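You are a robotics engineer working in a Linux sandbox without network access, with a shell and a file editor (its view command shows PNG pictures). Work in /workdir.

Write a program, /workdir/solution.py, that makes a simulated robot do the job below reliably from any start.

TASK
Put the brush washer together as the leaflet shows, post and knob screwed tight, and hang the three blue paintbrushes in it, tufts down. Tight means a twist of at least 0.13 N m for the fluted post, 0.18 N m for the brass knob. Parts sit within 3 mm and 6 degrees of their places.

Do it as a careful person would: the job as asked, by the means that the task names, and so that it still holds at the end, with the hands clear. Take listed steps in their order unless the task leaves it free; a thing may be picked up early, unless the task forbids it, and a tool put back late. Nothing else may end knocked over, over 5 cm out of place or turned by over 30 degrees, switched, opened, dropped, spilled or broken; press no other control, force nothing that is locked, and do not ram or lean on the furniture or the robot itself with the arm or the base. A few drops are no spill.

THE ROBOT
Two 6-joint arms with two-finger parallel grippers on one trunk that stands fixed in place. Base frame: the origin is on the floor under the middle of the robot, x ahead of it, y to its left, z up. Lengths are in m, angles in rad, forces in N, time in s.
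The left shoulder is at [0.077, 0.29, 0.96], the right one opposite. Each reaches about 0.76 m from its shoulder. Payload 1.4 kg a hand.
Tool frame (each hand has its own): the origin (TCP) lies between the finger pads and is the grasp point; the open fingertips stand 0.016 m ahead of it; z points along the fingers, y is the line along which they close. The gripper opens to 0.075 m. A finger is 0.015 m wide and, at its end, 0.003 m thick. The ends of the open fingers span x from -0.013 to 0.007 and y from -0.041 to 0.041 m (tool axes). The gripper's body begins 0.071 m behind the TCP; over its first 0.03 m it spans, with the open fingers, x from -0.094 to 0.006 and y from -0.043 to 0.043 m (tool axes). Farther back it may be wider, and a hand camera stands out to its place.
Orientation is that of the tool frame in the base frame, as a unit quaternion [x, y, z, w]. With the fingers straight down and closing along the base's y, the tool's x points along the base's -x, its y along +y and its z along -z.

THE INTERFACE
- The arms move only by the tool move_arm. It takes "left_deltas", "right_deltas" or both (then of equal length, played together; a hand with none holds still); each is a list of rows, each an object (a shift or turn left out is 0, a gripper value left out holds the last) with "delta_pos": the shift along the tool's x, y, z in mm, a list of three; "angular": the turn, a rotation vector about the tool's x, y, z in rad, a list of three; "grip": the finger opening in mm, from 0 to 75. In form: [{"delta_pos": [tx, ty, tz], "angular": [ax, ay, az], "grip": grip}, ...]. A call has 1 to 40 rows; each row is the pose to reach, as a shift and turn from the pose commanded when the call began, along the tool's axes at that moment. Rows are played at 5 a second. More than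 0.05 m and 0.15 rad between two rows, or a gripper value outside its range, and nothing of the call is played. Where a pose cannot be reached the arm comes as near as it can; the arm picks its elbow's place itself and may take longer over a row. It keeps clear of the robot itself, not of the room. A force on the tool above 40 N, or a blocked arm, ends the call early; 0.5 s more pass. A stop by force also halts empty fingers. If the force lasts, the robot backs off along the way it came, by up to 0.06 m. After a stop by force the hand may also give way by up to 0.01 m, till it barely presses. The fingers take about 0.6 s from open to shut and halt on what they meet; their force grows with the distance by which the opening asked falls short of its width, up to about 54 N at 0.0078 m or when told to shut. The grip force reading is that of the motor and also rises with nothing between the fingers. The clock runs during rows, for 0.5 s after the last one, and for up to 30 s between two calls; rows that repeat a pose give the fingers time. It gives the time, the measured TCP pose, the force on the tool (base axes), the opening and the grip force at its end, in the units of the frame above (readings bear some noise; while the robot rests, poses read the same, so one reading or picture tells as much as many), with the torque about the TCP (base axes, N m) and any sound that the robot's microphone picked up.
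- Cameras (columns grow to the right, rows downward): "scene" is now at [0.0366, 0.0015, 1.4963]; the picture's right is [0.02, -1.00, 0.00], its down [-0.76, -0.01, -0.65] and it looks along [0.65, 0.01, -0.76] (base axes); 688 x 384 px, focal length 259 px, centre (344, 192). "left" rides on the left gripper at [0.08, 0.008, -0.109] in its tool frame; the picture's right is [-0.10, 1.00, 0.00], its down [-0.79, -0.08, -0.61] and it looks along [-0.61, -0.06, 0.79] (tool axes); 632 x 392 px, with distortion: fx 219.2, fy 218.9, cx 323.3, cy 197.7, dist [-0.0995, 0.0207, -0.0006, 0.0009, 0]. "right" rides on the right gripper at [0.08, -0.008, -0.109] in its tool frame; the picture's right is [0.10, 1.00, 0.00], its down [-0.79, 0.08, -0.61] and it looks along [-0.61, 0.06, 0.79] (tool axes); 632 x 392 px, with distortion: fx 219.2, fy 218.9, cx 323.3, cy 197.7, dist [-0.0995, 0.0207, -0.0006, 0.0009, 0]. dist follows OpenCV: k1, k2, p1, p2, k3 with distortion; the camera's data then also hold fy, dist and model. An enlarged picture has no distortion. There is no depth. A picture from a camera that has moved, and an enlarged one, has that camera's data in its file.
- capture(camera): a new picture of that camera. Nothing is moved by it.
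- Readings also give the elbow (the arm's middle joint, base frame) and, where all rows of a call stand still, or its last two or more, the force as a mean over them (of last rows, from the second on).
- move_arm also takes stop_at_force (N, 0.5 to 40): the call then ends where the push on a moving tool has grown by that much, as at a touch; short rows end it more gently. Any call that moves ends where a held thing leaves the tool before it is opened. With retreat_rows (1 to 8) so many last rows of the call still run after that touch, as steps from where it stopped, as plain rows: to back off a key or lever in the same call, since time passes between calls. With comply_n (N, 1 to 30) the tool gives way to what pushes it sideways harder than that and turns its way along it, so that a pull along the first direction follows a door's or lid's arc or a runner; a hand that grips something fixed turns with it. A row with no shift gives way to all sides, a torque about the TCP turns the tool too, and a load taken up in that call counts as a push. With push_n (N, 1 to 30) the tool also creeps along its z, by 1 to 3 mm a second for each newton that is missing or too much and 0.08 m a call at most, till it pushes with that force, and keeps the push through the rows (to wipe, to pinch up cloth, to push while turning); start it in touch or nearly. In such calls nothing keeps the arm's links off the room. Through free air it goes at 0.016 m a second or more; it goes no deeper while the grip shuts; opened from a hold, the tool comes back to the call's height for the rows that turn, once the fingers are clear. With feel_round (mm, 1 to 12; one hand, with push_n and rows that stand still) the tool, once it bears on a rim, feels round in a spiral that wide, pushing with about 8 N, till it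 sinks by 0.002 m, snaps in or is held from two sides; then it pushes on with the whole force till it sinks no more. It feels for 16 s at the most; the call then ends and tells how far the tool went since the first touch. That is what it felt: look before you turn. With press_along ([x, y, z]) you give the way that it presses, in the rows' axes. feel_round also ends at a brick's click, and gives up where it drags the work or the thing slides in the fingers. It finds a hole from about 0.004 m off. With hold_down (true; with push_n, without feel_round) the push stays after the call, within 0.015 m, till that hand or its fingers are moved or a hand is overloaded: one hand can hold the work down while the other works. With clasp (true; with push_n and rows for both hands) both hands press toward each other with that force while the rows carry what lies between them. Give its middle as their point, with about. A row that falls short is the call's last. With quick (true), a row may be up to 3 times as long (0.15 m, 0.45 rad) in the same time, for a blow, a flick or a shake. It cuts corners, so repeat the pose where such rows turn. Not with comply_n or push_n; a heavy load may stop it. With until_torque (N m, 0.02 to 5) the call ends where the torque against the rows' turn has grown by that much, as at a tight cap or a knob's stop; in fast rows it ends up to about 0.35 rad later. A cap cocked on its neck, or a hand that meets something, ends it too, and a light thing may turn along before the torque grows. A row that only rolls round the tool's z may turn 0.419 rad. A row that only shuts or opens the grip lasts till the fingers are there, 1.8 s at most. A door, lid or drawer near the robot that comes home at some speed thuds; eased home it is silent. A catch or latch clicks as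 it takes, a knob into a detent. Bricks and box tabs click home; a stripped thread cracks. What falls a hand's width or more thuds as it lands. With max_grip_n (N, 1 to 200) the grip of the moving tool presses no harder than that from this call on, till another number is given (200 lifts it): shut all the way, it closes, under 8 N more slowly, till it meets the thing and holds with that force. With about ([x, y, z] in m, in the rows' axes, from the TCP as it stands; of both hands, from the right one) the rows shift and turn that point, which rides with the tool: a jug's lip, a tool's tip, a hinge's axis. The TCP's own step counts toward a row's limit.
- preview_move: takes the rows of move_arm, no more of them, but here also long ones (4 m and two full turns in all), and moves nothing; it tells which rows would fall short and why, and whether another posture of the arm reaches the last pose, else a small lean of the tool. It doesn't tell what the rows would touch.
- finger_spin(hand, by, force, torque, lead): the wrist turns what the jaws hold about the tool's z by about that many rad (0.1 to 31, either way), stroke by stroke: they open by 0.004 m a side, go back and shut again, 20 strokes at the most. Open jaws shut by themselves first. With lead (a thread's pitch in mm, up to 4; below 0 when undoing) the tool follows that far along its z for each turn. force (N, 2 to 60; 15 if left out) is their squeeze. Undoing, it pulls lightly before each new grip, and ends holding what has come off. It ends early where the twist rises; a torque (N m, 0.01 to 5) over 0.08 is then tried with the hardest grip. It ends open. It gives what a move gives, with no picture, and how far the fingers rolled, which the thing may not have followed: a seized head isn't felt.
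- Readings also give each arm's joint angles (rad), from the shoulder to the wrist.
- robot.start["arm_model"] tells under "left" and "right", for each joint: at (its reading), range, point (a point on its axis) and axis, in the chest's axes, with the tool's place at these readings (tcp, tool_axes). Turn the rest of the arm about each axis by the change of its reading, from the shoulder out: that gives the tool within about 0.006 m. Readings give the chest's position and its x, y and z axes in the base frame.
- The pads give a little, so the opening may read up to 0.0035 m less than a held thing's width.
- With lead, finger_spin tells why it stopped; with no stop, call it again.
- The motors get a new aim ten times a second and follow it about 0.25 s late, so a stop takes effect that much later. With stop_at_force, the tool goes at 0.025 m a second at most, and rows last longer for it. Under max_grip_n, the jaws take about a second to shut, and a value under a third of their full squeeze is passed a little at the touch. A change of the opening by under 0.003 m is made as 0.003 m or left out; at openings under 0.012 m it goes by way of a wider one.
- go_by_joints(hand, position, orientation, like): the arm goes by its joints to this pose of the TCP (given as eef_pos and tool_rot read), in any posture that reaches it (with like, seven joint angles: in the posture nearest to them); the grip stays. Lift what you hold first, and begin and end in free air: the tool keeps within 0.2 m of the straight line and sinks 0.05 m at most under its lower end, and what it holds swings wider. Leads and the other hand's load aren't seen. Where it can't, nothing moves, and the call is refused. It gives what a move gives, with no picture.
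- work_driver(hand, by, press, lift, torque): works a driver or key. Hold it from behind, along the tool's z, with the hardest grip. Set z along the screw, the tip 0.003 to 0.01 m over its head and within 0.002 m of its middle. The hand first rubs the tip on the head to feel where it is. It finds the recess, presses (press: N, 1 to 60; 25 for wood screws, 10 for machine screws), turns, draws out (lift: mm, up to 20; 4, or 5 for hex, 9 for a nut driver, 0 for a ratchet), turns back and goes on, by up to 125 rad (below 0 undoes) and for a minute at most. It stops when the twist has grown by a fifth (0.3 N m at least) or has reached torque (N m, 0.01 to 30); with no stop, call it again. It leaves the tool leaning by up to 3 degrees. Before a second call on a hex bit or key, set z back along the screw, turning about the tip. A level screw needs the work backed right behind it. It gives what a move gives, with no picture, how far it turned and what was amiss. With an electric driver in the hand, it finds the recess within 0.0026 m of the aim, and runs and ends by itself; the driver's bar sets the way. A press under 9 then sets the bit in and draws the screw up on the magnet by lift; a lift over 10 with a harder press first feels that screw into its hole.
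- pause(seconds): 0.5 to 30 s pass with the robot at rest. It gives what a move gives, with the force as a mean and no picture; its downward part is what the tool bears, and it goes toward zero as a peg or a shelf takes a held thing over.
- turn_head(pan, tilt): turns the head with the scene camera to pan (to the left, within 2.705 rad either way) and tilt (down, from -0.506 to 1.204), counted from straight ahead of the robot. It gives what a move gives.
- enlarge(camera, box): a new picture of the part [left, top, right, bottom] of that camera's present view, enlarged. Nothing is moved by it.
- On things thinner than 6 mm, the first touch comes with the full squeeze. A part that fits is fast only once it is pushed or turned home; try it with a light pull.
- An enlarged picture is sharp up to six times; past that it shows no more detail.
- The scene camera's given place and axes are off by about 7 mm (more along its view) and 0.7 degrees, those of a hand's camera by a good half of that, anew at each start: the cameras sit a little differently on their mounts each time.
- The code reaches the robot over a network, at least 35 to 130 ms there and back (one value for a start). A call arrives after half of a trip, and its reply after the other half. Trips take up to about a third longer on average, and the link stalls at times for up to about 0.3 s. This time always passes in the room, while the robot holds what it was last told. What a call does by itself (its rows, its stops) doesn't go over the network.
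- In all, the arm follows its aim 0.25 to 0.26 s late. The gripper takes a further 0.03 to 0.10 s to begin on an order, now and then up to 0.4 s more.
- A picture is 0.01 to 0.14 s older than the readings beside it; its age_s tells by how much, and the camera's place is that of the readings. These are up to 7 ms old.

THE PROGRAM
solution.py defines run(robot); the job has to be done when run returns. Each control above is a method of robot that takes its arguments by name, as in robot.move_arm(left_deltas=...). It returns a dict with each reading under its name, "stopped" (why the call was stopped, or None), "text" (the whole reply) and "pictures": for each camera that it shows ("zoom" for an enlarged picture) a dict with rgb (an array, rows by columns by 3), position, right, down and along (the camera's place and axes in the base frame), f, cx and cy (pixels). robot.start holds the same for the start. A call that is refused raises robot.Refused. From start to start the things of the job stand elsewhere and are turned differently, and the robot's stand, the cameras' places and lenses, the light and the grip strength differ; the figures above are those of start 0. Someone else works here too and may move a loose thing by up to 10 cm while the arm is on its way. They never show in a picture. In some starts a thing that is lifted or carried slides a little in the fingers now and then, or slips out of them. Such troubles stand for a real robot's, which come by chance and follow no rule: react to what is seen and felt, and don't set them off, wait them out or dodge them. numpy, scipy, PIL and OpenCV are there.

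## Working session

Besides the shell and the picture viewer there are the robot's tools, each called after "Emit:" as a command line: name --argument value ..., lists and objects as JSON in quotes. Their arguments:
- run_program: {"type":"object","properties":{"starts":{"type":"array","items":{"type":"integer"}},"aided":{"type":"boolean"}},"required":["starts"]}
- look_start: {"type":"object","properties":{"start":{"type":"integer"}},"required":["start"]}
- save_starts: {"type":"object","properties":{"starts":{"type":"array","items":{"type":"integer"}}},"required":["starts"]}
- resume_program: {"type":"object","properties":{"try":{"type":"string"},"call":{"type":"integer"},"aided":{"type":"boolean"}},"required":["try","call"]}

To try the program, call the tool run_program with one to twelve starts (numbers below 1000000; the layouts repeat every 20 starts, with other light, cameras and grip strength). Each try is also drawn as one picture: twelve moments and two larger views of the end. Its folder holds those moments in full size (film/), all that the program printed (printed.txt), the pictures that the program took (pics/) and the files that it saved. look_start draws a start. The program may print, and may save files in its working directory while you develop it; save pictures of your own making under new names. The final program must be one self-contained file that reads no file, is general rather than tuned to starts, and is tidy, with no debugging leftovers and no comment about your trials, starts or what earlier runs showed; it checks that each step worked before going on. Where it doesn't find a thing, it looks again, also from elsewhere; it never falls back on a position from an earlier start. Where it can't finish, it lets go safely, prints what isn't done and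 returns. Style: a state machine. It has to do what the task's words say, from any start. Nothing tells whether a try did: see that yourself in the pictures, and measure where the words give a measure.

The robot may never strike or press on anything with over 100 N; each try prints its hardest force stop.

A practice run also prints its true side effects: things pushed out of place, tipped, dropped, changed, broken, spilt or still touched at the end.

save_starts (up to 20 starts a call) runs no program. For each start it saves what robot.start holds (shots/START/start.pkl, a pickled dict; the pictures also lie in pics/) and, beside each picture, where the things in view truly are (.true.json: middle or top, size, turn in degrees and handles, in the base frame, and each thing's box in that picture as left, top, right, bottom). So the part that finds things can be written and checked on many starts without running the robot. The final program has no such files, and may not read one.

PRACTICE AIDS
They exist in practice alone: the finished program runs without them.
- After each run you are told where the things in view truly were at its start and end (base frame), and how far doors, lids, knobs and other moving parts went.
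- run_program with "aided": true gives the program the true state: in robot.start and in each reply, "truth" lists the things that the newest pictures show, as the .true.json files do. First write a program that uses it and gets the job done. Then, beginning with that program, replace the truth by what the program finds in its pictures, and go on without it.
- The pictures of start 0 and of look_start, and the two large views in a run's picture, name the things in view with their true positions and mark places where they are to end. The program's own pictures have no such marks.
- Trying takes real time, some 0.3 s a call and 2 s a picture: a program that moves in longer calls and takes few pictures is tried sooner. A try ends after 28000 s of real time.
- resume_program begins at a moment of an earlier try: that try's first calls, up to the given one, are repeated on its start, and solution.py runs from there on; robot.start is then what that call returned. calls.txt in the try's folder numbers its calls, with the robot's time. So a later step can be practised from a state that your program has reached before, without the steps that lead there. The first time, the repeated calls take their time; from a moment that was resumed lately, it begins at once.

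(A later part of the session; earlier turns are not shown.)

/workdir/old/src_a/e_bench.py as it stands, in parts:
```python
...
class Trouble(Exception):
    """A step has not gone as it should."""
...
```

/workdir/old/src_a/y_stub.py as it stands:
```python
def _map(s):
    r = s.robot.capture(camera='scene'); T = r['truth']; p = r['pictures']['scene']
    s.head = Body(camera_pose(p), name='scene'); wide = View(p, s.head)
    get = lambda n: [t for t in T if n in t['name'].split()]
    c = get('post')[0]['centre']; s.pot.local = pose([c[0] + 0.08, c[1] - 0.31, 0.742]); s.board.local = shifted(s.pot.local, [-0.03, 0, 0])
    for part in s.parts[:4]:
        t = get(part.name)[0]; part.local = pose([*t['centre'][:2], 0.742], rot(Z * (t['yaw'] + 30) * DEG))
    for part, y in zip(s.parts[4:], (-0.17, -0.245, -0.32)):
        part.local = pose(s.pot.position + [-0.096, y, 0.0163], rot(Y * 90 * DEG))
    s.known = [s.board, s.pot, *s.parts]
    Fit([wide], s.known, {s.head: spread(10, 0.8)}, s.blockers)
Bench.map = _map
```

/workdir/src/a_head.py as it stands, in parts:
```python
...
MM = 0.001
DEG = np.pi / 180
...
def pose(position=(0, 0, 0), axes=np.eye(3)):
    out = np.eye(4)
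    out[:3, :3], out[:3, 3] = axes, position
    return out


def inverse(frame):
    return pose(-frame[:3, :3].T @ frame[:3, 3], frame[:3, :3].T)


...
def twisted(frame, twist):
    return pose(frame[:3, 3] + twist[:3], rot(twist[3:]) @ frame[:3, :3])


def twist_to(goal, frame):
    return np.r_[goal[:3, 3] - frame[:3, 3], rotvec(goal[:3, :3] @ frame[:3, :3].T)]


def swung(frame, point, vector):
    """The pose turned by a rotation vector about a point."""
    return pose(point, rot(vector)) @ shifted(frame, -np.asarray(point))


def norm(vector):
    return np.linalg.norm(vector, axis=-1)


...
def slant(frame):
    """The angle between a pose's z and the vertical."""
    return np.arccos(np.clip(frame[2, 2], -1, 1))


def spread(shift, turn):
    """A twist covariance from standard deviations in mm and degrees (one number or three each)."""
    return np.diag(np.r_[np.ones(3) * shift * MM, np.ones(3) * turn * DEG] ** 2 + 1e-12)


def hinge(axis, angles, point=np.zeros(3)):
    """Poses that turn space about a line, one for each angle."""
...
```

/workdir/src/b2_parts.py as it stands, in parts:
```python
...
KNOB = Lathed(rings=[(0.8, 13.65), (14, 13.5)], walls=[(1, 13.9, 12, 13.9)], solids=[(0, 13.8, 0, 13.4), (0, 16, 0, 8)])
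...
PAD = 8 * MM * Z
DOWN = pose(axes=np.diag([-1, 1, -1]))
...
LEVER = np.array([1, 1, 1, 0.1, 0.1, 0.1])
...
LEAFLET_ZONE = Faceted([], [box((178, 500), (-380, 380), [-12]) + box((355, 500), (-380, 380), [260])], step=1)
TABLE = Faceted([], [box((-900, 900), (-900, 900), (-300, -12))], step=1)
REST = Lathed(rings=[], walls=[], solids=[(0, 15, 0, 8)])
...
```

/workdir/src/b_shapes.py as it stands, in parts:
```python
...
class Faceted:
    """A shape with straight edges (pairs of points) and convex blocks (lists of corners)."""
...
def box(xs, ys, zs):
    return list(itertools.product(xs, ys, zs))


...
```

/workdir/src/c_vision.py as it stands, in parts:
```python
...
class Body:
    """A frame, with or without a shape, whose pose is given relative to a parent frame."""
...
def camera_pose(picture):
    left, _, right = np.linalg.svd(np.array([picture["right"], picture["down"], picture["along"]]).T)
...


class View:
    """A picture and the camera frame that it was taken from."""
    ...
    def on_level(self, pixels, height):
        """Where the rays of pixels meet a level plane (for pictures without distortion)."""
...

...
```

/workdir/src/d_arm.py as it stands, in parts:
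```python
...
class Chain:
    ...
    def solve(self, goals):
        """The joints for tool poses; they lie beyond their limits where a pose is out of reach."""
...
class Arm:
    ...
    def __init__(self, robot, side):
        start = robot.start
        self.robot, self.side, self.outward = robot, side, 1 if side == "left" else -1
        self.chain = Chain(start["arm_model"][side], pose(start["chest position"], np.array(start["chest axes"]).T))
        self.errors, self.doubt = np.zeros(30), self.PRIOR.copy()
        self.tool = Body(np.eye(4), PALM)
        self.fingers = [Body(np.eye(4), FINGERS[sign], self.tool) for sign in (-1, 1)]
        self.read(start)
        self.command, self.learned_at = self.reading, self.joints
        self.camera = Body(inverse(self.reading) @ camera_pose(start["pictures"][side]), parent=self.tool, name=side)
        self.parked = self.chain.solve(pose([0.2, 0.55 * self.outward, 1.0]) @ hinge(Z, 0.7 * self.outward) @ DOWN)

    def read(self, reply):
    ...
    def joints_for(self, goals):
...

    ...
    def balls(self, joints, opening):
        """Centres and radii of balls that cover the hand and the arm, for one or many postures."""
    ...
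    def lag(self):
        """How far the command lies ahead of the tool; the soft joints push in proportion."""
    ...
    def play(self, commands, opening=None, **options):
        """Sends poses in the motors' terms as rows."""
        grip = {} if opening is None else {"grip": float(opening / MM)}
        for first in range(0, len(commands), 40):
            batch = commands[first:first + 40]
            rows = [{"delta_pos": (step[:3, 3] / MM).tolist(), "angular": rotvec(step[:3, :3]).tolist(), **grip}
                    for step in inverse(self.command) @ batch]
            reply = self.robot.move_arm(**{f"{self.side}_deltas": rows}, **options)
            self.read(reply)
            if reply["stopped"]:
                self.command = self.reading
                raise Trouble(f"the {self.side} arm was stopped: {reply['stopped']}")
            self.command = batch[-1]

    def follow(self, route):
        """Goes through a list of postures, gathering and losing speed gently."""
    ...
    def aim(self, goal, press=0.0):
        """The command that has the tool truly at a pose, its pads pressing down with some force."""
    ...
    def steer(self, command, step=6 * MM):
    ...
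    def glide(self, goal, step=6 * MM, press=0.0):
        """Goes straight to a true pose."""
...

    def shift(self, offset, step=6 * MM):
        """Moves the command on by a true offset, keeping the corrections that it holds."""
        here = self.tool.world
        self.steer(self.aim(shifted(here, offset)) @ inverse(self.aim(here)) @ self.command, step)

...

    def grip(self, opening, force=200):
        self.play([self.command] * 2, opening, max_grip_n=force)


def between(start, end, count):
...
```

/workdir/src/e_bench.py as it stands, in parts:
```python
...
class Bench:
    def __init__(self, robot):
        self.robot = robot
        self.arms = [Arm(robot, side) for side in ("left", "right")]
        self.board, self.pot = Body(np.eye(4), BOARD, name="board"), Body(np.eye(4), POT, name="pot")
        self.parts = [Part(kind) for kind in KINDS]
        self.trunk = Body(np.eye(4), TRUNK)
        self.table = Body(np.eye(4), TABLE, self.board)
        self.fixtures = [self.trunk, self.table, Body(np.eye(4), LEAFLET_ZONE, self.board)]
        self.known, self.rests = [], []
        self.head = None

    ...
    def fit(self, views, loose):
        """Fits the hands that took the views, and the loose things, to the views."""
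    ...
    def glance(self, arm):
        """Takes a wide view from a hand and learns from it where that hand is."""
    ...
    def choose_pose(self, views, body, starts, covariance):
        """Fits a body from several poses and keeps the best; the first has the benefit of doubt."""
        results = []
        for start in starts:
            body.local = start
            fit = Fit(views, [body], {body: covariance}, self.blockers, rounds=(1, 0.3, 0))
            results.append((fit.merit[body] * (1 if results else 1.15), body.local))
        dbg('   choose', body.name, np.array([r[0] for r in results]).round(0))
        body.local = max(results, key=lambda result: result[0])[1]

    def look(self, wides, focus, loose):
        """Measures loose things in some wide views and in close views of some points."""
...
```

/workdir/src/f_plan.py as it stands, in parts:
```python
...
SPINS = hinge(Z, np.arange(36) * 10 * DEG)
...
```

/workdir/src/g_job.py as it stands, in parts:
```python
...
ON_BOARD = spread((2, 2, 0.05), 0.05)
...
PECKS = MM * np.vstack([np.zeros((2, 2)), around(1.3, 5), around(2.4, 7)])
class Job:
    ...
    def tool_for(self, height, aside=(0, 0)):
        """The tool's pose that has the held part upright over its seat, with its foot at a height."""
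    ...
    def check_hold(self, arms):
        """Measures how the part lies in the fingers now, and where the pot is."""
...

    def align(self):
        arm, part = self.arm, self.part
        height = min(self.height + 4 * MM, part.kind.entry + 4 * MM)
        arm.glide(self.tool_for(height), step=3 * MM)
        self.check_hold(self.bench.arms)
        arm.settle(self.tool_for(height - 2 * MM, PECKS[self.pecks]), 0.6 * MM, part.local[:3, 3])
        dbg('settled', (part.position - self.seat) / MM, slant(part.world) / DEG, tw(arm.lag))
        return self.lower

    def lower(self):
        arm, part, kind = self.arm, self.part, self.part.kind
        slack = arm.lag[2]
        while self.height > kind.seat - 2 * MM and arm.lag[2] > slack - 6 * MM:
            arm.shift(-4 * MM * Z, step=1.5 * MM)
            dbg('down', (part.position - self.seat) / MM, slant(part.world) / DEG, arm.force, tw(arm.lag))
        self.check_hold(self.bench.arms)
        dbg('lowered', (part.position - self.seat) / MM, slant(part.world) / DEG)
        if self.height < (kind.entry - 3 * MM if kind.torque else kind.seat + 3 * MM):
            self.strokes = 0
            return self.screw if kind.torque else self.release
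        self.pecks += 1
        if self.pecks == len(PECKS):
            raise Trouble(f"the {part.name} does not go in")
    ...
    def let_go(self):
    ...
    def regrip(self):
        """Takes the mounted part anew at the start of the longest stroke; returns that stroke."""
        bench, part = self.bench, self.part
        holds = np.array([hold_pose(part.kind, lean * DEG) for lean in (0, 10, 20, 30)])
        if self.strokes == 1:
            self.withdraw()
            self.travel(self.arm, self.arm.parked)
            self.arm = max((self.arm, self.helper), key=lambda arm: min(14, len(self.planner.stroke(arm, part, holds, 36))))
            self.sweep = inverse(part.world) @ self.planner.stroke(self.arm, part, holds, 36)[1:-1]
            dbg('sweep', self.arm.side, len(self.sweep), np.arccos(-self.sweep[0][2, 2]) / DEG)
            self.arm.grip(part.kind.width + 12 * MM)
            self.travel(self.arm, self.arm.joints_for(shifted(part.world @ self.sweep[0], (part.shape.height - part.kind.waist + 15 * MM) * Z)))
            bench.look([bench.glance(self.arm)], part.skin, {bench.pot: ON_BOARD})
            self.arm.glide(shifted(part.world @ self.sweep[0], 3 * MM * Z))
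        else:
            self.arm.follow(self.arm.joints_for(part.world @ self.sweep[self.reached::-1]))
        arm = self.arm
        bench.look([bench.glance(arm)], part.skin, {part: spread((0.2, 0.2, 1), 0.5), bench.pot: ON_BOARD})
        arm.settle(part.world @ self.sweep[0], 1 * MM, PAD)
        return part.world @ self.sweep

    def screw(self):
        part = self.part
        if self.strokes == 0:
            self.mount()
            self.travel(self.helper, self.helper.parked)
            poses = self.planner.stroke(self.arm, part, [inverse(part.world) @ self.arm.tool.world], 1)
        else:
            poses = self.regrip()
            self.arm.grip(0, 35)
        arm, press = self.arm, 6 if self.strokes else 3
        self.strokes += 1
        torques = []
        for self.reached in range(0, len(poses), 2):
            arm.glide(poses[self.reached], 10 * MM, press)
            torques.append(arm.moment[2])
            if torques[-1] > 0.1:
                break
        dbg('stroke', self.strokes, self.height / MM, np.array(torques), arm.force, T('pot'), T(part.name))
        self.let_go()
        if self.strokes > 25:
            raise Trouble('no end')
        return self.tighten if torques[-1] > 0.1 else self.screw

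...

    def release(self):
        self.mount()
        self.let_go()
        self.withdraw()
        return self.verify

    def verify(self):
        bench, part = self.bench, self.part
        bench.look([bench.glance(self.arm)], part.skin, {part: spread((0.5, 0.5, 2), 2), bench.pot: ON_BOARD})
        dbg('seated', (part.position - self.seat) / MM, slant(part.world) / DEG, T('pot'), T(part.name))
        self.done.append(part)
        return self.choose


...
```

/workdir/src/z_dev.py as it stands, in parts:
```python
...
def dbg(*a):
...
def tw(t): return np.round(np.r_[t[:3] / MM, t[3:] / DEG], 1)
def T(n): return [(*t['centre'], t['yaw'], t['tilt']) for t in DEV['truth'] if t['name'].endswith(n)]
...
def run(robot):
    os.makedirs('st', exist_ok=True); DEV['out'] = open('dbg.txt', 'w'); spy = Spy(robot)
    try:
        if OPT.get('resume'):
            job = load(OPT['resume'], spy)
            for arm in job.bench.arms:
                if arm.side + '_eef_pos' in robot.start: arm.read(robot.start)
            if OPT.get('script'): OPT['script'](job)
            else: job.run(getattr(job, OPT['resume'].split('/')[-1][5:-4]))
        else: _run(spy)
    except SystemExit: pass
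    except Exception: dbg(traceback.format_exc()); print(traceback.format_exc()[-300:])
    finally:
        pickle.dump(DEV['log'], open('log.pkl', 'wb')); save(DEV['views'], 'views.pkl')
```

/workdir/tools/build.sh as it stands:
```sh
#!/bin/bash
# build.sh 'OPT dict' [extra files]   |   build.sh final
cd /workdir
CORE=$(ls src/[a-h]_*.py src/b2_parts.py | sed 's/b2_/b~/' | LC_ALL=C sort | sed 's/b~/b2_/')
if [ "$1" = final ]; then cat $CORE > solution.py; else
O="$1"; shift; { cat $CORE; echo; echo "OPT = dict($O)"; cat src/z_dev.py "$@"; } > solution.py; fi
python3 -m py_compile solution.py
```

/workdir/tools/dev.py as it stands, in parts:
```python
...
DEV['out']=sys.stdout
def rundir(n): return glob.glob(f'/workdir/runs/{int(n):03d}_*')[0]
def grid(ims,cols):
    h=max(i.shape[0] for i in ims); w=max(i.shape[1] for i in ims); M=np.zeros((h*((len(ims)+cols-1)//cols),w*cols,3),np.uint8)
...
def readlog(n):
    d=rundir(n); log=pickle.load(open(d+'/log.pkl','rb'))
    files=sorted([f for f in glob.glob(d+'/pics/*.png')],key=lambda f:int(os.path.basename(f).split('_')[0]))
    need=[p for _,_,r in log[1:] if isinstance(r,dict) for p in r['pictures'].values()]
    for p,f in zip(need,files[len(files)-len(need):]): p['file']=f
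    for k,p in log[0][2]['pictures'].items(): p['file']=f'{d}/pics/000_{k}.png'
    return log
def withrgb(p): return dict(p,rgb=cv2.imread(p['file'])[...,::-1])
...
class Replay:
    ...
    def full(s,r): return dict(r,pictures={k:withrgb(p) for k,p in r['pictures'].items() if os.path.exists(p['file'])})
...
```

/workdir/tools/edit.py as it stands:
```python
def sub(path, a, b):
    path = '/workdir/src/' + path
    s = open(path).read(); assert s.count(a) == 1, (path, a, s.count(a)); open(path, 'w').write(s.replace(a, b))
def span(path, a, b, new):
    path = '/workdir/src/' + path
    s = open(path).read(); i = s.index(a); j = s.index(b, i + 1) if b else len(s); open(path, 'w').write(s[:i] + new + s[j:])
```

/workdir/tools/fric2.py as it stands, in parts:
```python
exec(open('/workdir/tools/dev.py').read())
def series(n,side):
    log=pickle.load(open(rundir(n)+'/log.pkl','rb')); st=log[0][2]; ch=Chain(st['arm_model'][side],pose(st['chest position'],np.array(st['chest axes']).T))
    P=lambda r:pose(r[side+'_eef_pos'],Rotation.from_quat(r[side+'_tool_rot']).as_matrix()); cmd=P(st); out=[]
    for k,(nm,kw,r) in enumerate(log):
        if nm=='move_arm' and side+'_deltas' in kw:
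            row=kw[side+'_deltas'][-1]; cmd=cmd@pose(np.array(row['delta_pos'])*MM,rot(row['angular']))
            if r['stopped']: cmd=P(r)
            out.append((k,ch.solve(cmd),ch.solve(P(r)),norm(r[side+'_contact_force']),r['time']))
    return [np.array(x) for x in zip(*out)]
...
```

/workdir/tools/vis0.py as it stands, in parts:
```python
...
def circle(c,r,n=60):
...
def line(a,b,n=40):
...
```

View /workdir/v/a.png

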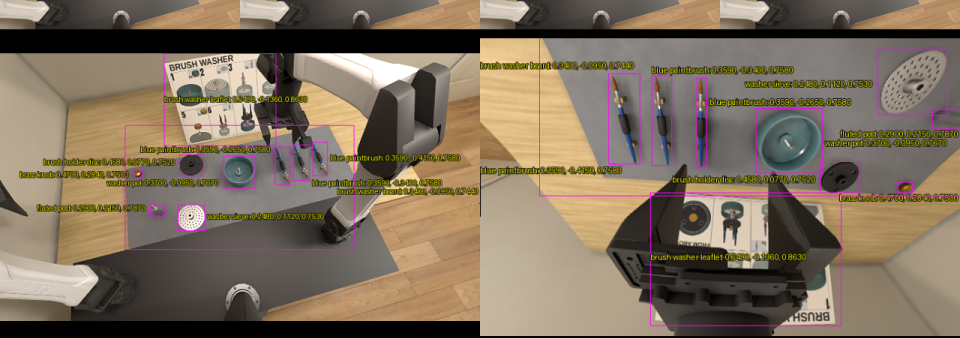

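View /workdir/v/b.png

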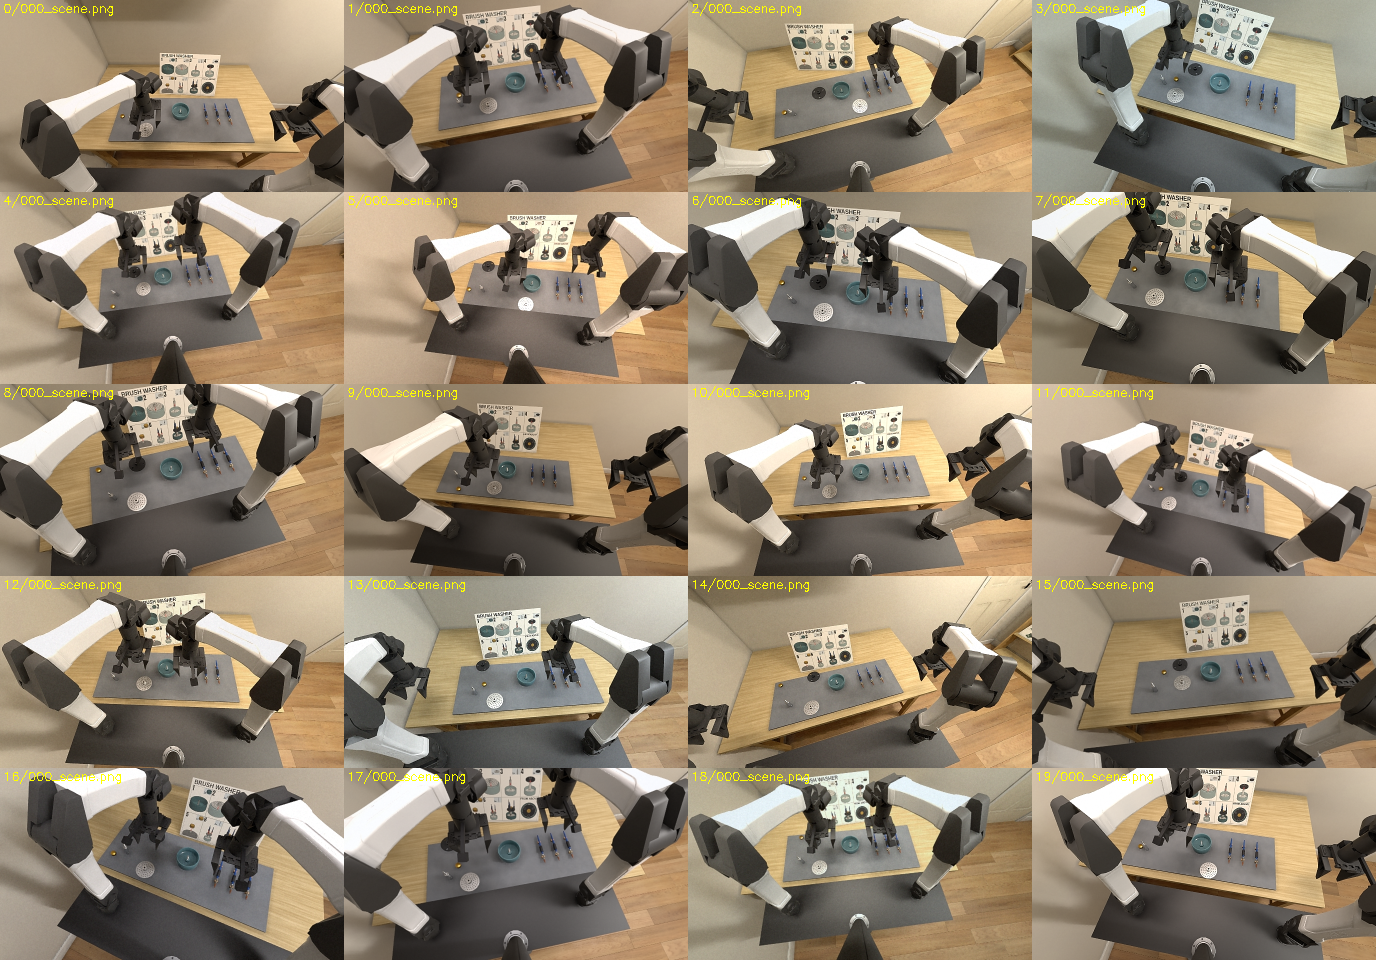

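```bash
cd /workdir && python3 - <<'E'
exec(open('/workdir/tools/edit.py').read())
s=open('/workdir/tools/dev.py').read()
s=s.replace("def rundir(n): return glob.glob(f'/workdir/runs/{int(n):03d}_*')[0]","def rundir(n):\n    a,_,b=str(n).partition('.'); return glob.glob(f'/workdir/runs/{int(a):03d}_start{b or \"*\"}')[0]")
open('/workdir/tools/dev.py','w').write(s)
exec(s)
log=readlog(10); p=withrgb(log[4][2]['pictures']['scene']); v=View(p,Body(camera_pose(p)))
print(v.on_level([[65,247],[153,44],[507,44],[578,248]],0.73), v.on_level([[160,230],[189,130],[462,131],[483,230]],0.742))
b=Bench(Replay(10)); a=b.arms[0]
for q in (a.parked,a.chain.solve(pose([0.24,0.45,1.0])@hinge(Z,0.7)@DOWN)):
    c,r=a.balls(q,0.075); print((c[:,1]+r).max(),q)
log=readlog('13.8'); a=Bench(Replay('13.8')).arms[0]; a.read(log[1][2]); c,r=a.balls(a.joints,0.075); print('start 8 blocked at',(c[:,1]+r).max())
exec(open('/workdir/tools/fric2.py').read())
ims=[]; D=[series(n,'left') for n in ('13.5','13.14')]
for j in range(6):
    im=np.full((250,400,3),255,np.uint8); cv2.line(im,(0,125),(420,125),(200,200,200)); cv2.line(im,(200,0),(200,330),(200,200,200)); cv2.rectangle(im,(0,0),(399,249),(0,0,0))
    for (k,c,q,f,t),col in zip(D,((255,0,0),(0,0,255))):
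        x=(c[1:46,j]-c[1,j])/DEG; y=(c-q)[1:46,j]/DEG
        P=np.c_[200+140*x,125-85*y].astype(np.int32); cv2.polylines(im,[P],False,col,1,cv2.LINE_AA)
        for p in P: cv2.circle(im,tuple(map(int,p)),2,col,-1)
    cv2.putText(im,f'j{j+1} x cmd +-1.4 y lag +-1.47',(3,14),0,0.5,(0,0,0),1); ims.append(im)
cv2.imwrite('/workdir/v/a.png',grid(ims,3))
E
```

```text
[[ 0.24  0.72  0.73]
 [ 1.03  0.73  0.73]
 [ 1.03 -0.62  0.73]
 [ 0.24 -0.61  0.73]] [[ 0.28  0.48  0.74]
 [ 0.61  0.48  0.74]
 [ 0.61 -0.37  0.74]
 [ 0.28 -0.37  0.74]]
0.6598010203562674 [-1.01  0.22  1.5   1.42  1.57 -0.31]
0.5554910501488537 [-0.69  0.03  1.72  1.4   1.57  0.01]
start 8 blocked at 0.5913362665708743Traceback (most recent call last):
  File "<stdin>", line 13, in <module>
  File "<string>", line 8, in series
TypeError: string indices must be integers, not 'str'
```

View /workdir/v/a.png

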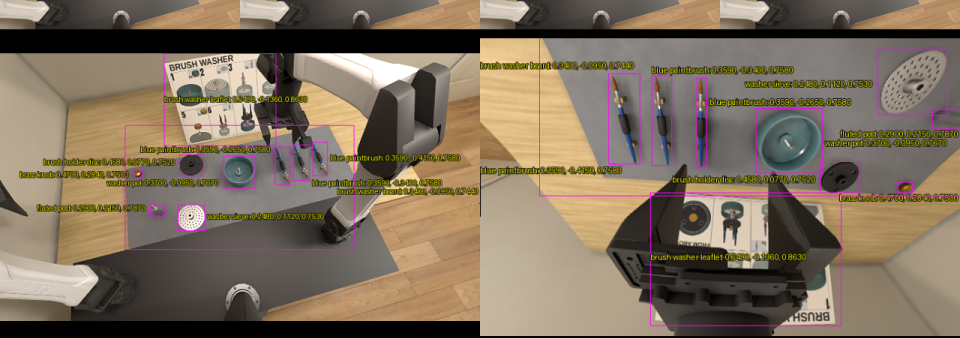

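```bash
cd /workdir && sed -i "s/if nm=='move_arm' and side+'_deltas' in kw:/if nm=='move_arm' and side+'_deltas' in kw and isinstance(r,dict):/" tools/fric2.py && python3 - <<'E'
exec(open('/workdir/tools/fric2.py').read())
ims=[]; D=[series(n,'left') for n in ('13.5','13.14')]
for j in range(6):
    im=np.full((250,400,3),255,np.uint8); cv2.line(im,(0,125),(420,125),(200,200,200)); cv2.line(im,(200,0),(200,330),(200,200,200)); cv2.rectangle(im,(0,0),(399,249),(0,0,0))
    for (k,c,q,f,t),col in zip(D,((255,0,0),(0,0,255))):
        x=(c[1:46,j]-c[1,j])/DEG; y=(c-q)[1:46,j]/DEG
        P=np.c_[200+140*x,125-85*y].astype(np.int32); cv2.polylines(im,[P],False,col,1,cv2.LINE_AA)
        for p in P: cv2.circle(im,tuple(map(int,p)),2,col,-1)
    cv2.putText(im,f'j{j+1} x cmd +-1.4 y lag +-1.47',(3,14),0,0.5,(0,0,0),1); ims.append(im)
cv2.imwrite('/workdir/v/a.png',grid(ims,3)); print('ok')
E
```

```text
ok
```

View /workdir/v/a.png

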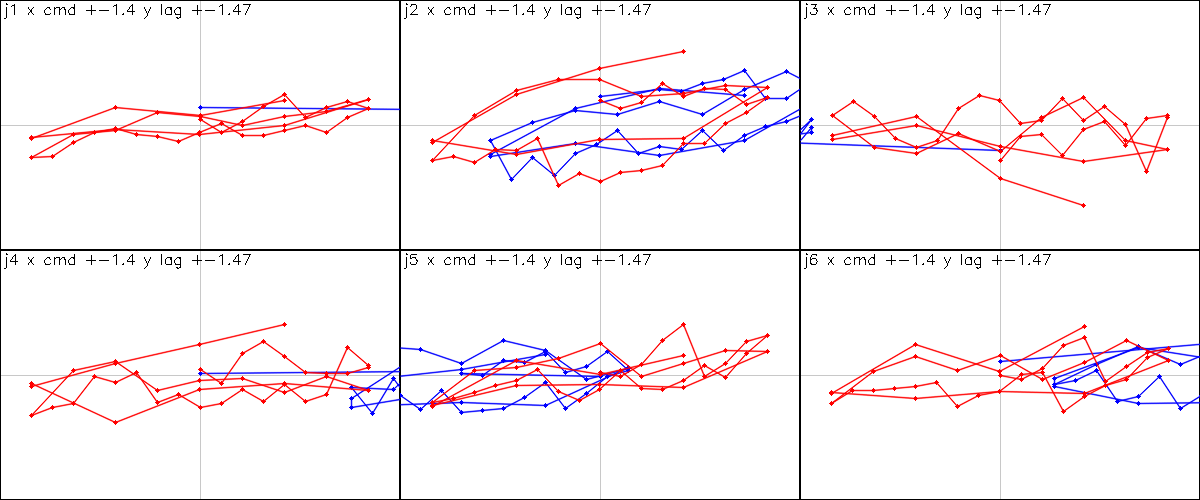

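```bash
cd /workdir && python3 - <<'E'
exec(open('/workdir/tools/edit.py').read())
sub('d_arm.py', "pose([0.2, 0.55 * self.outward, 1.0])", "pose([0.23, 0.435 * self.outward, 1.0])")
sub('b2_parts.py', "TABLE = Faceted(", "WALLS = Faceted([], [box((-900, 900), (660 * side, 900 * side), (-300, 900)) for side in (-1, 1)], step=1)\nTABLE = Faceted(")
sub('e_bench.py', "Body(np.eye(4), LEAFLET_ZONE, self.board)]", "*(Body(np.eye(4), shape, self.board) for shape in (LEAFLET_ZONE, WALLS))]")
span('d_arm.py', "    def shift(self", "    def grip(", '''    def nudge(self, twist, point=np.zeros(3), step=2 * MM):
        """Moves the command on by a true twist about a point of the tool, keeping its corrections."""
        here = self.tool.world
        there = twisted(here @ pose(point), twist) @ pose(-point)
        self.steer(self.aim(there) @ inverse(self.aim(here)) @ self.command, step)

    def shift(self, offset):
        self.nudge(np.r_[offset, 0, 0, 0], step=6 * MM)

    def settle(self, goal):
        """Nudges the tool until its pads are where a true pose has them."""
        for _ in range(6):
            miss = twist_to(goal @ pose(PAD), self.tool.world @ pose(PAD))
            if norm(miss * [1, 1, 0.6, 0.04, 0.04, 0.02]) < MM or norm(self.lag * LEVER) > 10 * MM:
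                break
            self.nudge(0.8 * miss.clip(-0.01, 0.01), PAD)

''')
sub('d_arm.py', '''                raise Trouble(f"the {self.side} arm was stopped: {reply['stopped']}")
            self.command = batch[-1]
''', '''                if "until_torque" in options:
                    return False
                raise Trouble(f"the {self.side} arm was stopped: {reply['stopped']}")
            self.command = batch[-1]
        return True
''')
span('g_job.py', "    def align(self", "        self.check_hold(self.bench.arms)\n        dbg('lowered'", '''    def align(self):
        height = min(self.height + 6 * MM, self.part.kind.entry + 5 * MM)
        self.arm.glide(self.tool_for(max(self.height, height + 4 * MM)), step=3 * MM)
        self.arm.glide(self.tool_for(height), step=2 * MM)
        self.check_hold(self.bench.arms)
        return self.lower

    def lower(self):
        arm, part, kind = self.arm, self.part, self.part.kind
        for _ in range(50):
            before = self.height
            miss = twist_to(self.tool_for(before, PECKS[self.pecks]) @ part.local, part.world)
            centred = norm(miss[:2]) < 0.7 * MM
            if before > kind.entry - 2 * MM:
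                gain, drop = 0.7, 1.5 * MM if centred else 0.3 * MM
            else:
                gain, drop = 0 if centred else 0.4, 4 * MM
            arm.nudge(gain * miss - drop * np.r_[Z, 0, 0, 0], part.local[:3, 3])
            dbg('down', (part.position - self.seat) / MM, slant(part.world) / DEG, arm.force, tw(arm.lag))
            if self.height < kind.seat - 2 * MM or norm(arm.lag[:3]) > (7 if before - self.height < drop / 3 else 14) * MM:
                break
''')
span('g_job.py', "        torques = []\n        for self.reached", "    def release(", '''        arm.glide(poses[0], press=press)
        commands = [arm.aim(frame, press) for frame in poses]
        free = arm.play([step for a, b in zip(commands, commands[1:]) for step in between(a, b, 2)], until_torque=0.1)
        dbg('stroke', self.strokes, self.height / MM, free, arm.moment, arm.force, T('pot'), T(part.name))
        self.let_go()
        if self.strokes > 35:
            raise Trouble('no end')
        return self.screw if free else self.tighten

    def tighten(self):
        part = self.part
        start = self.regrip()[0]
        arm = self.arm
        arm.grip(0)
        torques, target = [], 1.6 * part.kind.torque + 0.03
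        for angle in np.arange(0, 45, 1.5) * DEG:
            arm.glide(swung(start, part.position, -angle * Z), 3 * MM, 22)
            torques.append(arm.moment[2])
            if np.mean(torques[-2:]) > target:
                break
        dbg('tighten', self.height / MM, np.array(torques), arm.force, T('pot'), T(part.name))
        arm.glide(swung(start, part.position, -angle * Z), 3 * MM)
        if np.mean(torques[-2:]) > target:
            return self.release
        self.let_go()
        return self.screw

''')
sub('g_job.py', "            self.arm.follow(self.arm.joints_for(part.world @ self.sweep[self.reached::-1]))", """            postures = self.arm.joints_for(part.world @ self.sweep)
            self.arm.follow(postures[norm(postures - self.arm.joints).argmin()::-1])""")
sub('e_bench.py', "(fit.merit[body] * (1 if results else 1.15), body.local)", "(fit.merit[body] + (0 if results else 2), body.local)")
sub('g_job.py', """        bench.look([bench.glance(self.arm)], part.skin, {part: spread((0.5, 0.5, 2), 2), bench.pot: ON_BOARD})
""", """        fit = bench.look([bench.glance(self.arm)], part.skin, {part: spread((0.5, 0.5, 2), 2), bench.pot: ON_BOARD})
        if part.shape is KNOB:
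            disc = bench.parts[2]
            bench.choose_pose(fit.views, disc, disc.local @ SPINS[:12], spread(0.3, (0.3, 0.3, 5)))
""")
sub('z_dev.py', "except Exception: dbg(traceback.format_exc());", "except Exception: dbg(traceback.format_exc()[-700:]);")
E
tools/build.sh "" src/y_stub.py
```

```text
(no output)
```

Emit:
run_program --starts '[8,15]' --aided true

```text
start 8: the program ran to its end; ended at 56 s after 34 calls; force stops 0; side effects: none; picture: runs/014_start8/film.png
truly, at the start (base frame, m): washer sieve middle [0.248, 0.112, 0.753], turned 95.0 degrees; brush holder disc middle [0.458, 0.077, 0.752], turned -22.0 degrees; blue paintbrush middle [0.359, -0.265, 0.758], turned -90.0 degrees; blue paintbrush middle [0.359, -0.34, 0.758], turned -90.0 degrees; blue paintbrush middle [0.359, -0.415, 0.758], turned -90.0 degrees; fluted post middle [0.29, 0.215, 0.787], turned -90.0 degrees; brass knob middle [0.47, 0.284, 0.75], turned -34.0 degrees; washer pot middle [0.37, -0.095, 0.767], turned -90.0 degrees; brush washer board middle [0.34, -0.095, 0.744], turned -90.0 degrees; brush washer leaflet middle [0.649, -0.136, 0.863], turned -92.0 degrees
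truly, at the end (base frame, m): washer sieve middle [0.248, 0.112, 0.753], turned 95.0 degrees; brush holder disc middle [0.458, 0.077, 0.752], turned -22.0 degrees; blue paintbrush middle [0.359, -0.265, 0.758], turned -90.0 degrees; blue paintbrush middle [0.359, -0.34, 0.758], turned -90.0 degrees; blue paintbrush middle [0.359, -0.415, 0.758], turned -90.0 degrees; fluted post middle [0.29, 0.215, 0.787], turned -90.0 degrees; brass knob middle [0.47, 0.284, 0.75], turned -34.0 degrees; brush washer board middle [0.34, -0.095, 0.744], turned -90.0 degrees; washer pot middle [0.37, -0.095, 0.767], turned -90.0 degrees
e()
  File "solution.py", line 1281, in g
    try: return f(s)
                ~^^^
  File "solution.py", line 1071, in grasp
    arm.settle(part.world @ self.hold, 1 * MM, PAD)
    ~~~~~~~~~~^^^^^^^^^^^^^^^^^^^^^^^^^^^^^^^^^^^^^
TypeError: Arm.settle() takes 2 positional arguments but 4 were given

start 15: the program ran to its end; ended at 56 s after 34 calls; force stops 0; side effects: none; picture: runs/014_start15/film.png
truly, at the start (base frame, m): washer sieve middle [0.477, 0.071, 0.753], turned -88.0 degrees; brush holder disc middle [0.603, 0.081, 0.752], turned -152.0 degrees; blue paintbrush middle [0.51, -0.265, 0.758], turned -90.0 degrees; blue paintbrush middle [0.51, -0.34, 0.758], turned -90.0 degrees; blue paintbrush middle [0.51, -0.415, 0.758], turned -90.0 degrees; fluted post middle [0.44, 0.215, 0.787], turned -90.0 degrees; brass knob middle [0.555, 0.175, 0.75], turned 60.0 degrees
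truly, at the end (base frame, m): washer sieve middle [0.477, 0.071, 0.753], turned -88.0 degrees; brush holder disc middle [0.603, 0.081, 0.752], turned -152.0 degrees; blue paintbrush middle [0.51, -0.265, 0.758], turned -90.0 degrees; blue paintbrush middle [0.51, -0.34, 0.758], turned -90.0 degrees; blue paintbrush middle [0.51, -0.415, 0.758], turned -90.0 degrees; fluted post middle [0.44, 0.215, 0.787], turned -90.0 degrees; brass knob middle [0.555, 0.175, 0.75], turned 60.0 degrees; brush washer board middle [0.49, -0.095, 0.744], turned -90.0 degrees; washer pot middle [0.52, -0.095, 0.767], turned -90.0 degrees; brush washer leaflet middle [0.817, -0.166, 0.863], turned -85.0 degrees
e()
  File "solution.py", line 1281, in g
    try: return f(s)
                ~^^^
  File "solution.py", line 1071, in grasp
    arm.settle(part.world @ self.hold, 1 * MM, PAD)
    ~~~~~~~~~~^^^^^^^^^^^^^^^^^^^^^^^^^^^^^^^^^^^^^
TypeError: Arm.settle() takes 2 positional arguments but 4 were given
```

```bash
cd /workdir; for d in runs/014*; do echo $d; grep -v '   fit' $d/dbg.txt | grep -v 'STATE\|choose\| down\| held \| goal\|gripped\|stroke .* True' | cut -c1-220 | head -50; done
```

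```text
runs/014_start15
[26 43s] plan right 0.999 lean 20.0
[34 56s] Traceback (most recent call last):
  File "solution.py", line 1295, in run
    else: _run(spy)
          ~~~~^^^^^
  File "solution.py", line 1217, in run
    job.run(job.survey)
    ~~~~~~~^^^^^^^^^^^^
  File "solution.py", line 966, in run
    state = state()
  File "solution.py", line 1281, in g
    try: return f(s)
                ~^^^
  File "solution.py", line 1071, in grasp
    arm.settle(part.world @ self.hold, 1 * MM, PAD)
    ~~~~~~~~~~^^^^^^^^^^^^^^^^^^^^^^^^^^^^^^^^^^^^^
TypeError: Arm.settle() takes 2 positional arguments but 4 were given

runs/014_start8
[26 43s] plan right 0.996 lean 20.0
[34 56s] Traceback (most recent call last):
  File "solution.py", line 1295, in run
    else: _run(spy)
          ~~~~^^^^^
  File "solution.py", line 1217, in run
    job.run(job.survey)
    ~~~~~~~^^^^^^^^^^^^
  File "solution.py", line 966, in run
    state = state()
  File "solution.py", line 1281, in g
    try: return f(s)
                ~^^^
  File "solution.py", line 1071, in grasp
    arm.settle(part.world @ self.hold, 1 * MM, PAD)
    ~~~~~~~~~~^^^^^^^^^^^^^^^^^^^^^^^^^^^^^^^^^^^^^
TypeError: Arm.settle() takes 2 positional arguments but 4 were given
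```

```bash
cd /workdir && sed -i 's/, 1 \* MM, PAD)/)/' src/g_job.py && sed -i 's/print(traceback.format_exc()\[-300:\])/print(traceback.format_exc()[-80:])/' src/z_dev.py && tools/build.sh "" src/y_stub.py; cat > tools/brief.sh <<'E'
#!/bin/bash
for d in /workdir/runs/$1*; do echo $d; grep -v '   fit' $d/dbg.txt | grep -v 'STATE\|choose\| down\| held \| goal\|gripped\|stroke .* True' | cut -c1-${3:-200} | head -${2:-50}; done
E
chmod +x tools/brief.sh
```

```text
(no output)
```

Emit:
run_program --starts '[8,15]' --aided true

```text
start 8: the program ran to its end; ended at 172 s after 125 calls; force stops 0; side effects: none; picture: runs/015_start8/film.png
truly, at the start (base frame, m): washer sieve middle [0.248, 0.112, 0.753], turned 95.0 degrees; brush holder disc middle [0.458, 0.077, 0.752], turned -22.0 degrees; blue paintbrush middle [0.359, -0.265, 0.758], turned -90.0 degrees; blue paintbrush middle [0.359, -0.34, 0.758], turned -90.0 degrees; blue paintbrush middle [0.359, -0.415, 0.758], turned -90.0 degrees; fluted post middle [0.29, 0.215, 0.787], turned -90.0 degrees; brass knob middle [0.47, 0.284, 0.75], turned -34.0 degrees; washer pot middle [0.37, -0.095, 0.767], turned -90.0 degrees; brush washer board middle [0.34, -0.095, 0.744], turned -90.0 degrees; brush washer leaflet middle [0.649, -0.136, 0.863], turned -92.0 degrees
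truly, at the end (base frame, m): washer sieve middle [0.371, -0.095, 0.771], turned 55.0 degrees; brush holder disc middle [0.458, 0.077, 0.752], turned -22.0 degrees; blue paintbrush middle [0.359, -0.265, 0.758], turned -90.0 degrees; blue paintbrush middle [0.359, -0.34, 0.758], turned -90.0 degrees; blue paintbrush middle [0.359, -0.415, 0.758], turned -90.0 degrees; fluted post middle [0.37, -0.095, 0.833], turned 179.0 degrees; brass knob middle [0.47, 0.284, 0.75], turned -34.0 degrees; washer pot middle [0.37, -0.095, 0.767], turned -90.0 degrees; brush washer board middle [0.34, -0.095, 0.744], turned -90.0 degrees; brush washer leaflet middle [0.649, -0.136, 0.863], turned -92.0 degrees

start 15: the program ran to its end; ended at 1169 s after 527 calls; force stops 0; side effects: none; picture: runs/015_start15/film.png
truly, at the start (base frame, m): washer sieve middle [0.477, 0.071, 0.753], turned -88.0 degrees; brush holder disc middle [0.603, 0.081, 0.752], turned -152.0 degrees; blue paintbrush middle [0.51, -0.265, 0.758], turned -90.0 degrees; blue paintbrush middle [0.51, -0.34, 0.758], turned -90.0 degrees; blue paintbrush middle [0.51, -0.415, 0.758], turned -90.0 degrees; fluted post middle [0.44, 0.215, 0.787], turned -90.0 degrees; brass knob middle [0.555, 0.175, 0.75], turned 60.0 degrees
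truly, at the end (base frame, m): washer sieve middle [0.521, -0.095, 0.771], turned -106.0 degrees; brush holder disc middle [0.603, 0.081, 0.752], turned -152.0 degrees; blue paintbrush middle [0.51, -0.265, 0.758], turned -90.0 degrees; blue paintbrush middle [0.51, -0.34, 0.758], turned -90.0 degrees; blue paintbrush middle [0.51, -0.415, 0.758], turned -90.0 degrees; fluted post middle [0.656, -0.268, 0.752], turned 112.0 degrees; brass knob middle [0.555, 0.175, 0.75], turned 60.0 degrees; washer pot middle [0.52, -0.095, 0.767], turned -90.0 degrees; brush washer board middle [0.49, -0.095, 0.744], turned -90.0 degrees; brush washer leaflet middle [0.817, -0.166, 0.863], turned -85.0 degrees
```

```bash
cd /workdir; tools/brief.sh 015
```

```text
/workdir/runs/015_start15
[26 44s] plan right 0.999 lean 20.0
[29 52s] MOVED [{'name': 'washer sieve', 'centre': [0.47, 0.136, 0.753], 'size': [0.094, 0.094, 0.023], 'yaw': -86.0, 'tilt': 0, 'foot_top_z': [0.742, 0.765]}]
[31 59s] plan right 0.947 lean 30.0
[81 119s] lowered [ 0.95 -0.08  0.12] 0.605
[86 125s] seated [ 0.71 -0.13  0.12] 0.026 [(0.52, -0.095, 0.767, -90.0, 0)] [(0.521, -0.095, 0.771, -106.0, 0)]
[88 137s] plan right 0.883 lean 40.0
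[136 197s] lowered [2.29 3.39 5.54] 4.572
[143 224s] sweep right 20 10.0
[145 230s] EXTRA move_arm {'right hand out of reach, approached as far as the arm can': 'row 26 (row 26: joint 4 at its end (1 is at the shoulder); short by 0.011 m and 0.052 rad)'}
[527 1169s] TROUBLE screw no end
/workdir/runs/015_start8
[26 43s] plan right 0.996 lean 20.0
[76 98s] lowered [0.85 0.02 0.07] 0.187
[81 104s] seated [0.8  0.01 0.06] 0.042 [(0.37, -0.095, 0.767, -90.0, 0)] [(0.371, -0.095, 0.771, 55.0, 0)]
[83 115s] plan left 0.988 lean 20.0
[120 156s] lowered [0.02 0.03 4.97] 0.062
[125 172s] TROUBLE screw the left arm cannot reach
```

```bash
cd /workdir && ls -la --time-style=full-iso runs/015_start8/dbg.txt runs/015_start15/dbg.txt runs/015_start*/st/0000* runs/012*/st/0000* runs/012*/dbg.txt | cut -c30-; ls runs/015_start15/pics | wc -l; ls runs/012_start3/pics | wc -l; sed -n '/STATE lift post/,$p' runs/015_start15/dbg.txt | head -64 | grep -v 'fit \[[0-9]*\] ' | cut -c1-250; tail -5 runs/015_start8/dbg.txt | cut -c1-200; python3 tools/calls.py 15.8 121 125
```

```text
00 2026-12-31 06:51:11.064661714 +0000 runs/012_start3/dbg.txt
00 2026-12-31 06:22:52.522104115 +0000 runs/012_start3/st/0000_survey.pkl
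44 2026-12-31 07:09:09.369931212 +0000 runs/015_start15/dbg.txt
95 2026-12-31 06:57:52.933384401 +0000 runs/015_start15/st/0000_survey.pkl
07 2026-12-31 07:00:34.330800161 +0000 runs/015_start8/dbg.txt
95 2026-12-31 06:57:52.612676390 +0000 runs/015_start8/st/0000_survey.pkl
260
658
[103 162s] STATE lift post
[105 164s]    choose post [22. 21. 20.  8. 11.  3.  2.]
[106 164s]    fit [105, 106] tool[-0.1  0.1 -0.  -0.  -0.  -0. ] post[ 0.2 -0.1 -0.3  0.  -0.6 -0. ] pot[0. 0. 0. 0. 0. 0.] boa:0.99/152 pos:0.92/147 dis:0.98/93 kno:0.95/66 0.1s
[106 164s] held 0.0187 [-0.5 -0.1 -0.8  0.2  2.9 -0.2]
[106 164s] STATE bring post
[106 164s] goal 0.986
[110 175s]    fit [109, 110] post[-0.6  0.3 -0.4  0.2  2.1 -0.2] pos:0.32/74 0.0s
[110 175s]    fit [109, 110] post[ 2.6  0.4  1.5  0.3  9.  -0.4] pos:0.34/67 0.0s
[110 175s]    fit [109, 110] post[ 6.8  0.5  1.2 -0.1  9.9  0.1] pos:0.36/80 0.0s
[110 175s]    fit [109, 110] post[ 2.   0.6  2.6  0.3  8.7 -0.3] pos:0.24/59 0.0s
[110 175s]    fit [109, 110] post[ 0.8  0.7  2.9 -1.2 -6.7  0.9] pos:0.34/90 0.0s
[110 175s]    fit [109, 110] post[-3.7  0.6 -0.4 -1.1 -7.7  0.8] pos:0.39/87 0.0s
[110 175s]    fit [109, 110] post[ 4.8 -0.3  0.5 -0.5 -6.3  0.4] pos:0.27/89 0.0s
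[110 175s]    choose post [7. 5. 5. 2. 6. 8. 1.]
[112 175s]    fit [109, 110, 111, 112] tool[-0.1  0.1 -0.1  0.  -0.   0. ] tool[ 0.3 -0.2 -0.2  0.1 -0.   0.1] post[-1.1  0.7  0.2 -0.5 -1.3  0.3] pot[ 0.3 -0.3  0.   0.   0.   0. ] boa:0.97/302 pot:0.84/632 sie:0.89/152 pos:0.40/275 dis:0.97/114 kno
[112 175s] held 0.0184 [ 8.9  1.  14.4 -1.3 -6.1  0.9]
[112 175s] STATE align post
[116 180s]    fit [115, 116] post[-0.6  0.   1.1  0.  -0.1 -0. ] pos:0.34/85 0.0s
[116 180s]    fit [115, 116] post[-3.8  0.2  0.  -0.2 -3.5  0.1] pos:0.41/79 0.0s
[116 180s]    fit [115, 116] post[ 0.  -0.  -3.7  0.4  7.6 -0.3] pos:0.40/84 0.0s
[116 180s]    fit [115, 116] post[ 0.5  0.3  5.6 -0.1 -2.7  0.1] pos:0.38/81 0.0s
[116 180s]    fit [115, 116] post[-8.5  0.4 -3.2  1.1  5.1 -0.9] pos:0.38/85 0.0s
[116 180s]    fit [115, 116] post[-0.2  0.1  3.   0.5  1.5 -0.4] pos:0.31/77 0.0s
[116 180s]    fit [115, 116] post[ 2.5 -0.   2.8  0.8  3.  -0.5] pos:0.44/62 0.0s
[116 180s]    choose post [ 8. 11.  7. 10.  5. -1.  2.]
[118 180s]    fit [115, 116, 117, 118] tool[ 0.1  0.  -0.2  0.  -0.  -0. ] tool[-0.   0.1 -0.   0.  -0.  -0. ] post[ 0.8  0.1  0.5 -0.1 -1.1  0.1] pot[ 0.1  0.1  0.  -0.   0.   0. ] boa:0.97/272 pot:0.83/604 sie:0.88/181 pos:0.34/265 dis:0.95/113 kno
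[118 180s] held 0.0184 [  2.    1.1   9.1  -1.7 -10.8   1.1]
[118 180s] STATE lower post
[119 183s] down [ 1.95  0.29 15.66] 1.879 [-0.5  0.6 -0.8] [-0.2  1.5  0.2 -0.1  0.   0.1]
[120 185s] down [-0.19 -0.49 14.54] 0.342 [-1.5 -0.3 -1.7] [ 0.4  1.9  1.   0.  -0.2  0. ]
[121 186s] down [-0.28 -0.2  14.04] 0.341 [-1.4  0.2 -1.1] [ 0.7  2.2 -0.  -0.2 -0.1 -0.1]
[122 187s] down [-0.16 -0.62 12.16] 0.243 [ 1.7  0.5 -0.3] [ 0.5  2.4  0.4  0.1 -0.3 -0.1]
[123 188s] down [-0.28 -0.83 11.69] 0.388 [ 1.  -0.3 -0.4] [ 0.5  2.8 -0.6  0.3 -0.5 -0.2]
[124 189s] down [0.2  0.24 8.71] 0.024 [ 0.8 -0.8  0.2] [ 0.3  2.4  2.1  0.2 -0.4 -0.1]
[125 190s] down [0.3  0.24 8.71] 0.024 [0.8 0.7 1.2] [ 0.1  2.3  0.6  0.2 -0.4 -0.1]
[126 191s] down [0.3  0.24 8.51] 0.024 [0.1 0.1 2. ] [-0.1  2.2 -0.7  0.2 -0.5 -0. ]
[127 192s] down [0.28 0.24 8.47] 0.241 [0.  0.3 1.1] [-0.1  2.  -2.2  0.1 -0.2  0. ]
[128 193s] down [0.49 0.4  8.35] 0.347 [ 0.5 -0.3  3.6] [-0.2  1.8 -3.7  0.   0.   0.1]
[129 194s] down [0.22 0.65 8.27] 0.229 [-0.5 -0.7  2.6] [-0.2  1.4 -5.1 -0.1  0.1  0.2]
[130 195s] down [0.52 0.76 8.17] 0.229 [-0.1 -0.6  2.4] [-0.5  0.9 -6.5 -0.2  0.2  0.2]
[131 196s] down [0.48 0.25 7.77] 0.24 [-1.5 -0.7  1.5] [-0.6  0.9 -6.5 -0.2  0.4  0.3]
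[132 197s] down [0.68 0.54 7.67] 0.241 [-1.2 -1.1  3.7] [ -0.8   0.6 -10.4  -0.2   0.4   0.3]
[134 197s]    fit [133, 134] post[-0.6  0.1  3.7 -0.1 -3.8  0. ] pos:0.36/88 0.0s
[134 197s]    fit [133, 134] post[ 0.8 -0.3 -4.   0.2  3.4 -0.1] pos:0.33/76 0.0s
[134 197s]    fit [133, 134] post[ 2.4  0.  -1.3 -0.   2.6 -0. ] pos:0.41/88 0.0s
[134 197s]    fit [133, 134] post[-2.1  0.2  2.3 -0.2 -4.8  0.1] pos:0.27/74 0.0s
[134 197s]    fit [133, 134] post[-2.9  0.5 -1.7  0.1  4.6 -0. ] pos:0.38/69 0.0s
[134 197s]    fit [133, 134] post[-4.2  0.1 -4.4  1.4  9.6 -1.1] pos:0.44/71 0.0s
[134 197s]    fit [133, 134] post[-0.1  0.3  1.7  0.6  2.  -0.4] pos:0.21/62 0.0s
[134 197s]    choose post [10.  5.  9.  2.  6.  5. -2.]
[120 156s] lowered [0.02 0.03 4.97] 0.062
[120 156s] STATE screw post
[123 170s] stroke 1 45.966 True [-0.04 -0.01  0.03] [-1.5  1.6  2.3] [(0.37, -0.095, 0.767, -90.0, 0)] [(0.37, -0.095, 0.833, 179.0, 0)]
[125 172s] STATE screw post
[125 172s] TROUBLE screw the left arm cannot reach
121 r 21 [  28.5  -64.2 -294.2] [38.1 43.7 65.8]  {} -> [ 231.5 -433.9  998.4] [-0.67 -0.04  1.79  1.39  1.57  0.02] [0.7, -1.5, 0.4] [0.04, -0.01, 0.03] 0.034 0.0 
122 l 3 [8.5 5.9 2.2] [-1.3  2.1  0.3]  {} -> [368.5 -89.9 861.3] [0.91 0.85 1.09 0.94 1.75 0.57] [-0.3, -0.8, 2.0] [-0.03, -0.02, -0.02] 0.0184 27.0 
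123 l 24 [-9.3  0.2  0.9] [ 41.1  -1.8 112.4]  {'until_torque': 0.1} -> [374.5 -90.6 861.7] [ 0.85  1.07  0.67  1.41  1.2  -1.55] [-1.5, 1.6, 2.3] [-0.04, -0.01, 0.03] 0.0184 26.7 
124 l 3 [-3.6  3.3 -9.4] [-1.5  0.4  0.3]  {} -> [374.4 -91.  862.4] [ 0.85  1.06  0.69  1.4   1.2  -1.55] [0.3, -1.2, 0.9] [0.02, 0.05, 0.0] 0.0184 27.5 
125 l 2 [0. 0. 0.] [0. 0. 0.] 32.0 {'max_grip_n': 200} -> [374.2 -90.6 862.7] [ 0.85  1.06  0.68  1.4   1.2  -1.55] [-0.2, 0.4, -0.3] [-0.01, -0.04, -0.01] 0.0325 0.2 
```

```bash
cd /workdir && python3 tools/see.py 15.15 -c3 -s460 -r 106 111:112 -r 106 111:112
```

```text
(no output)
```

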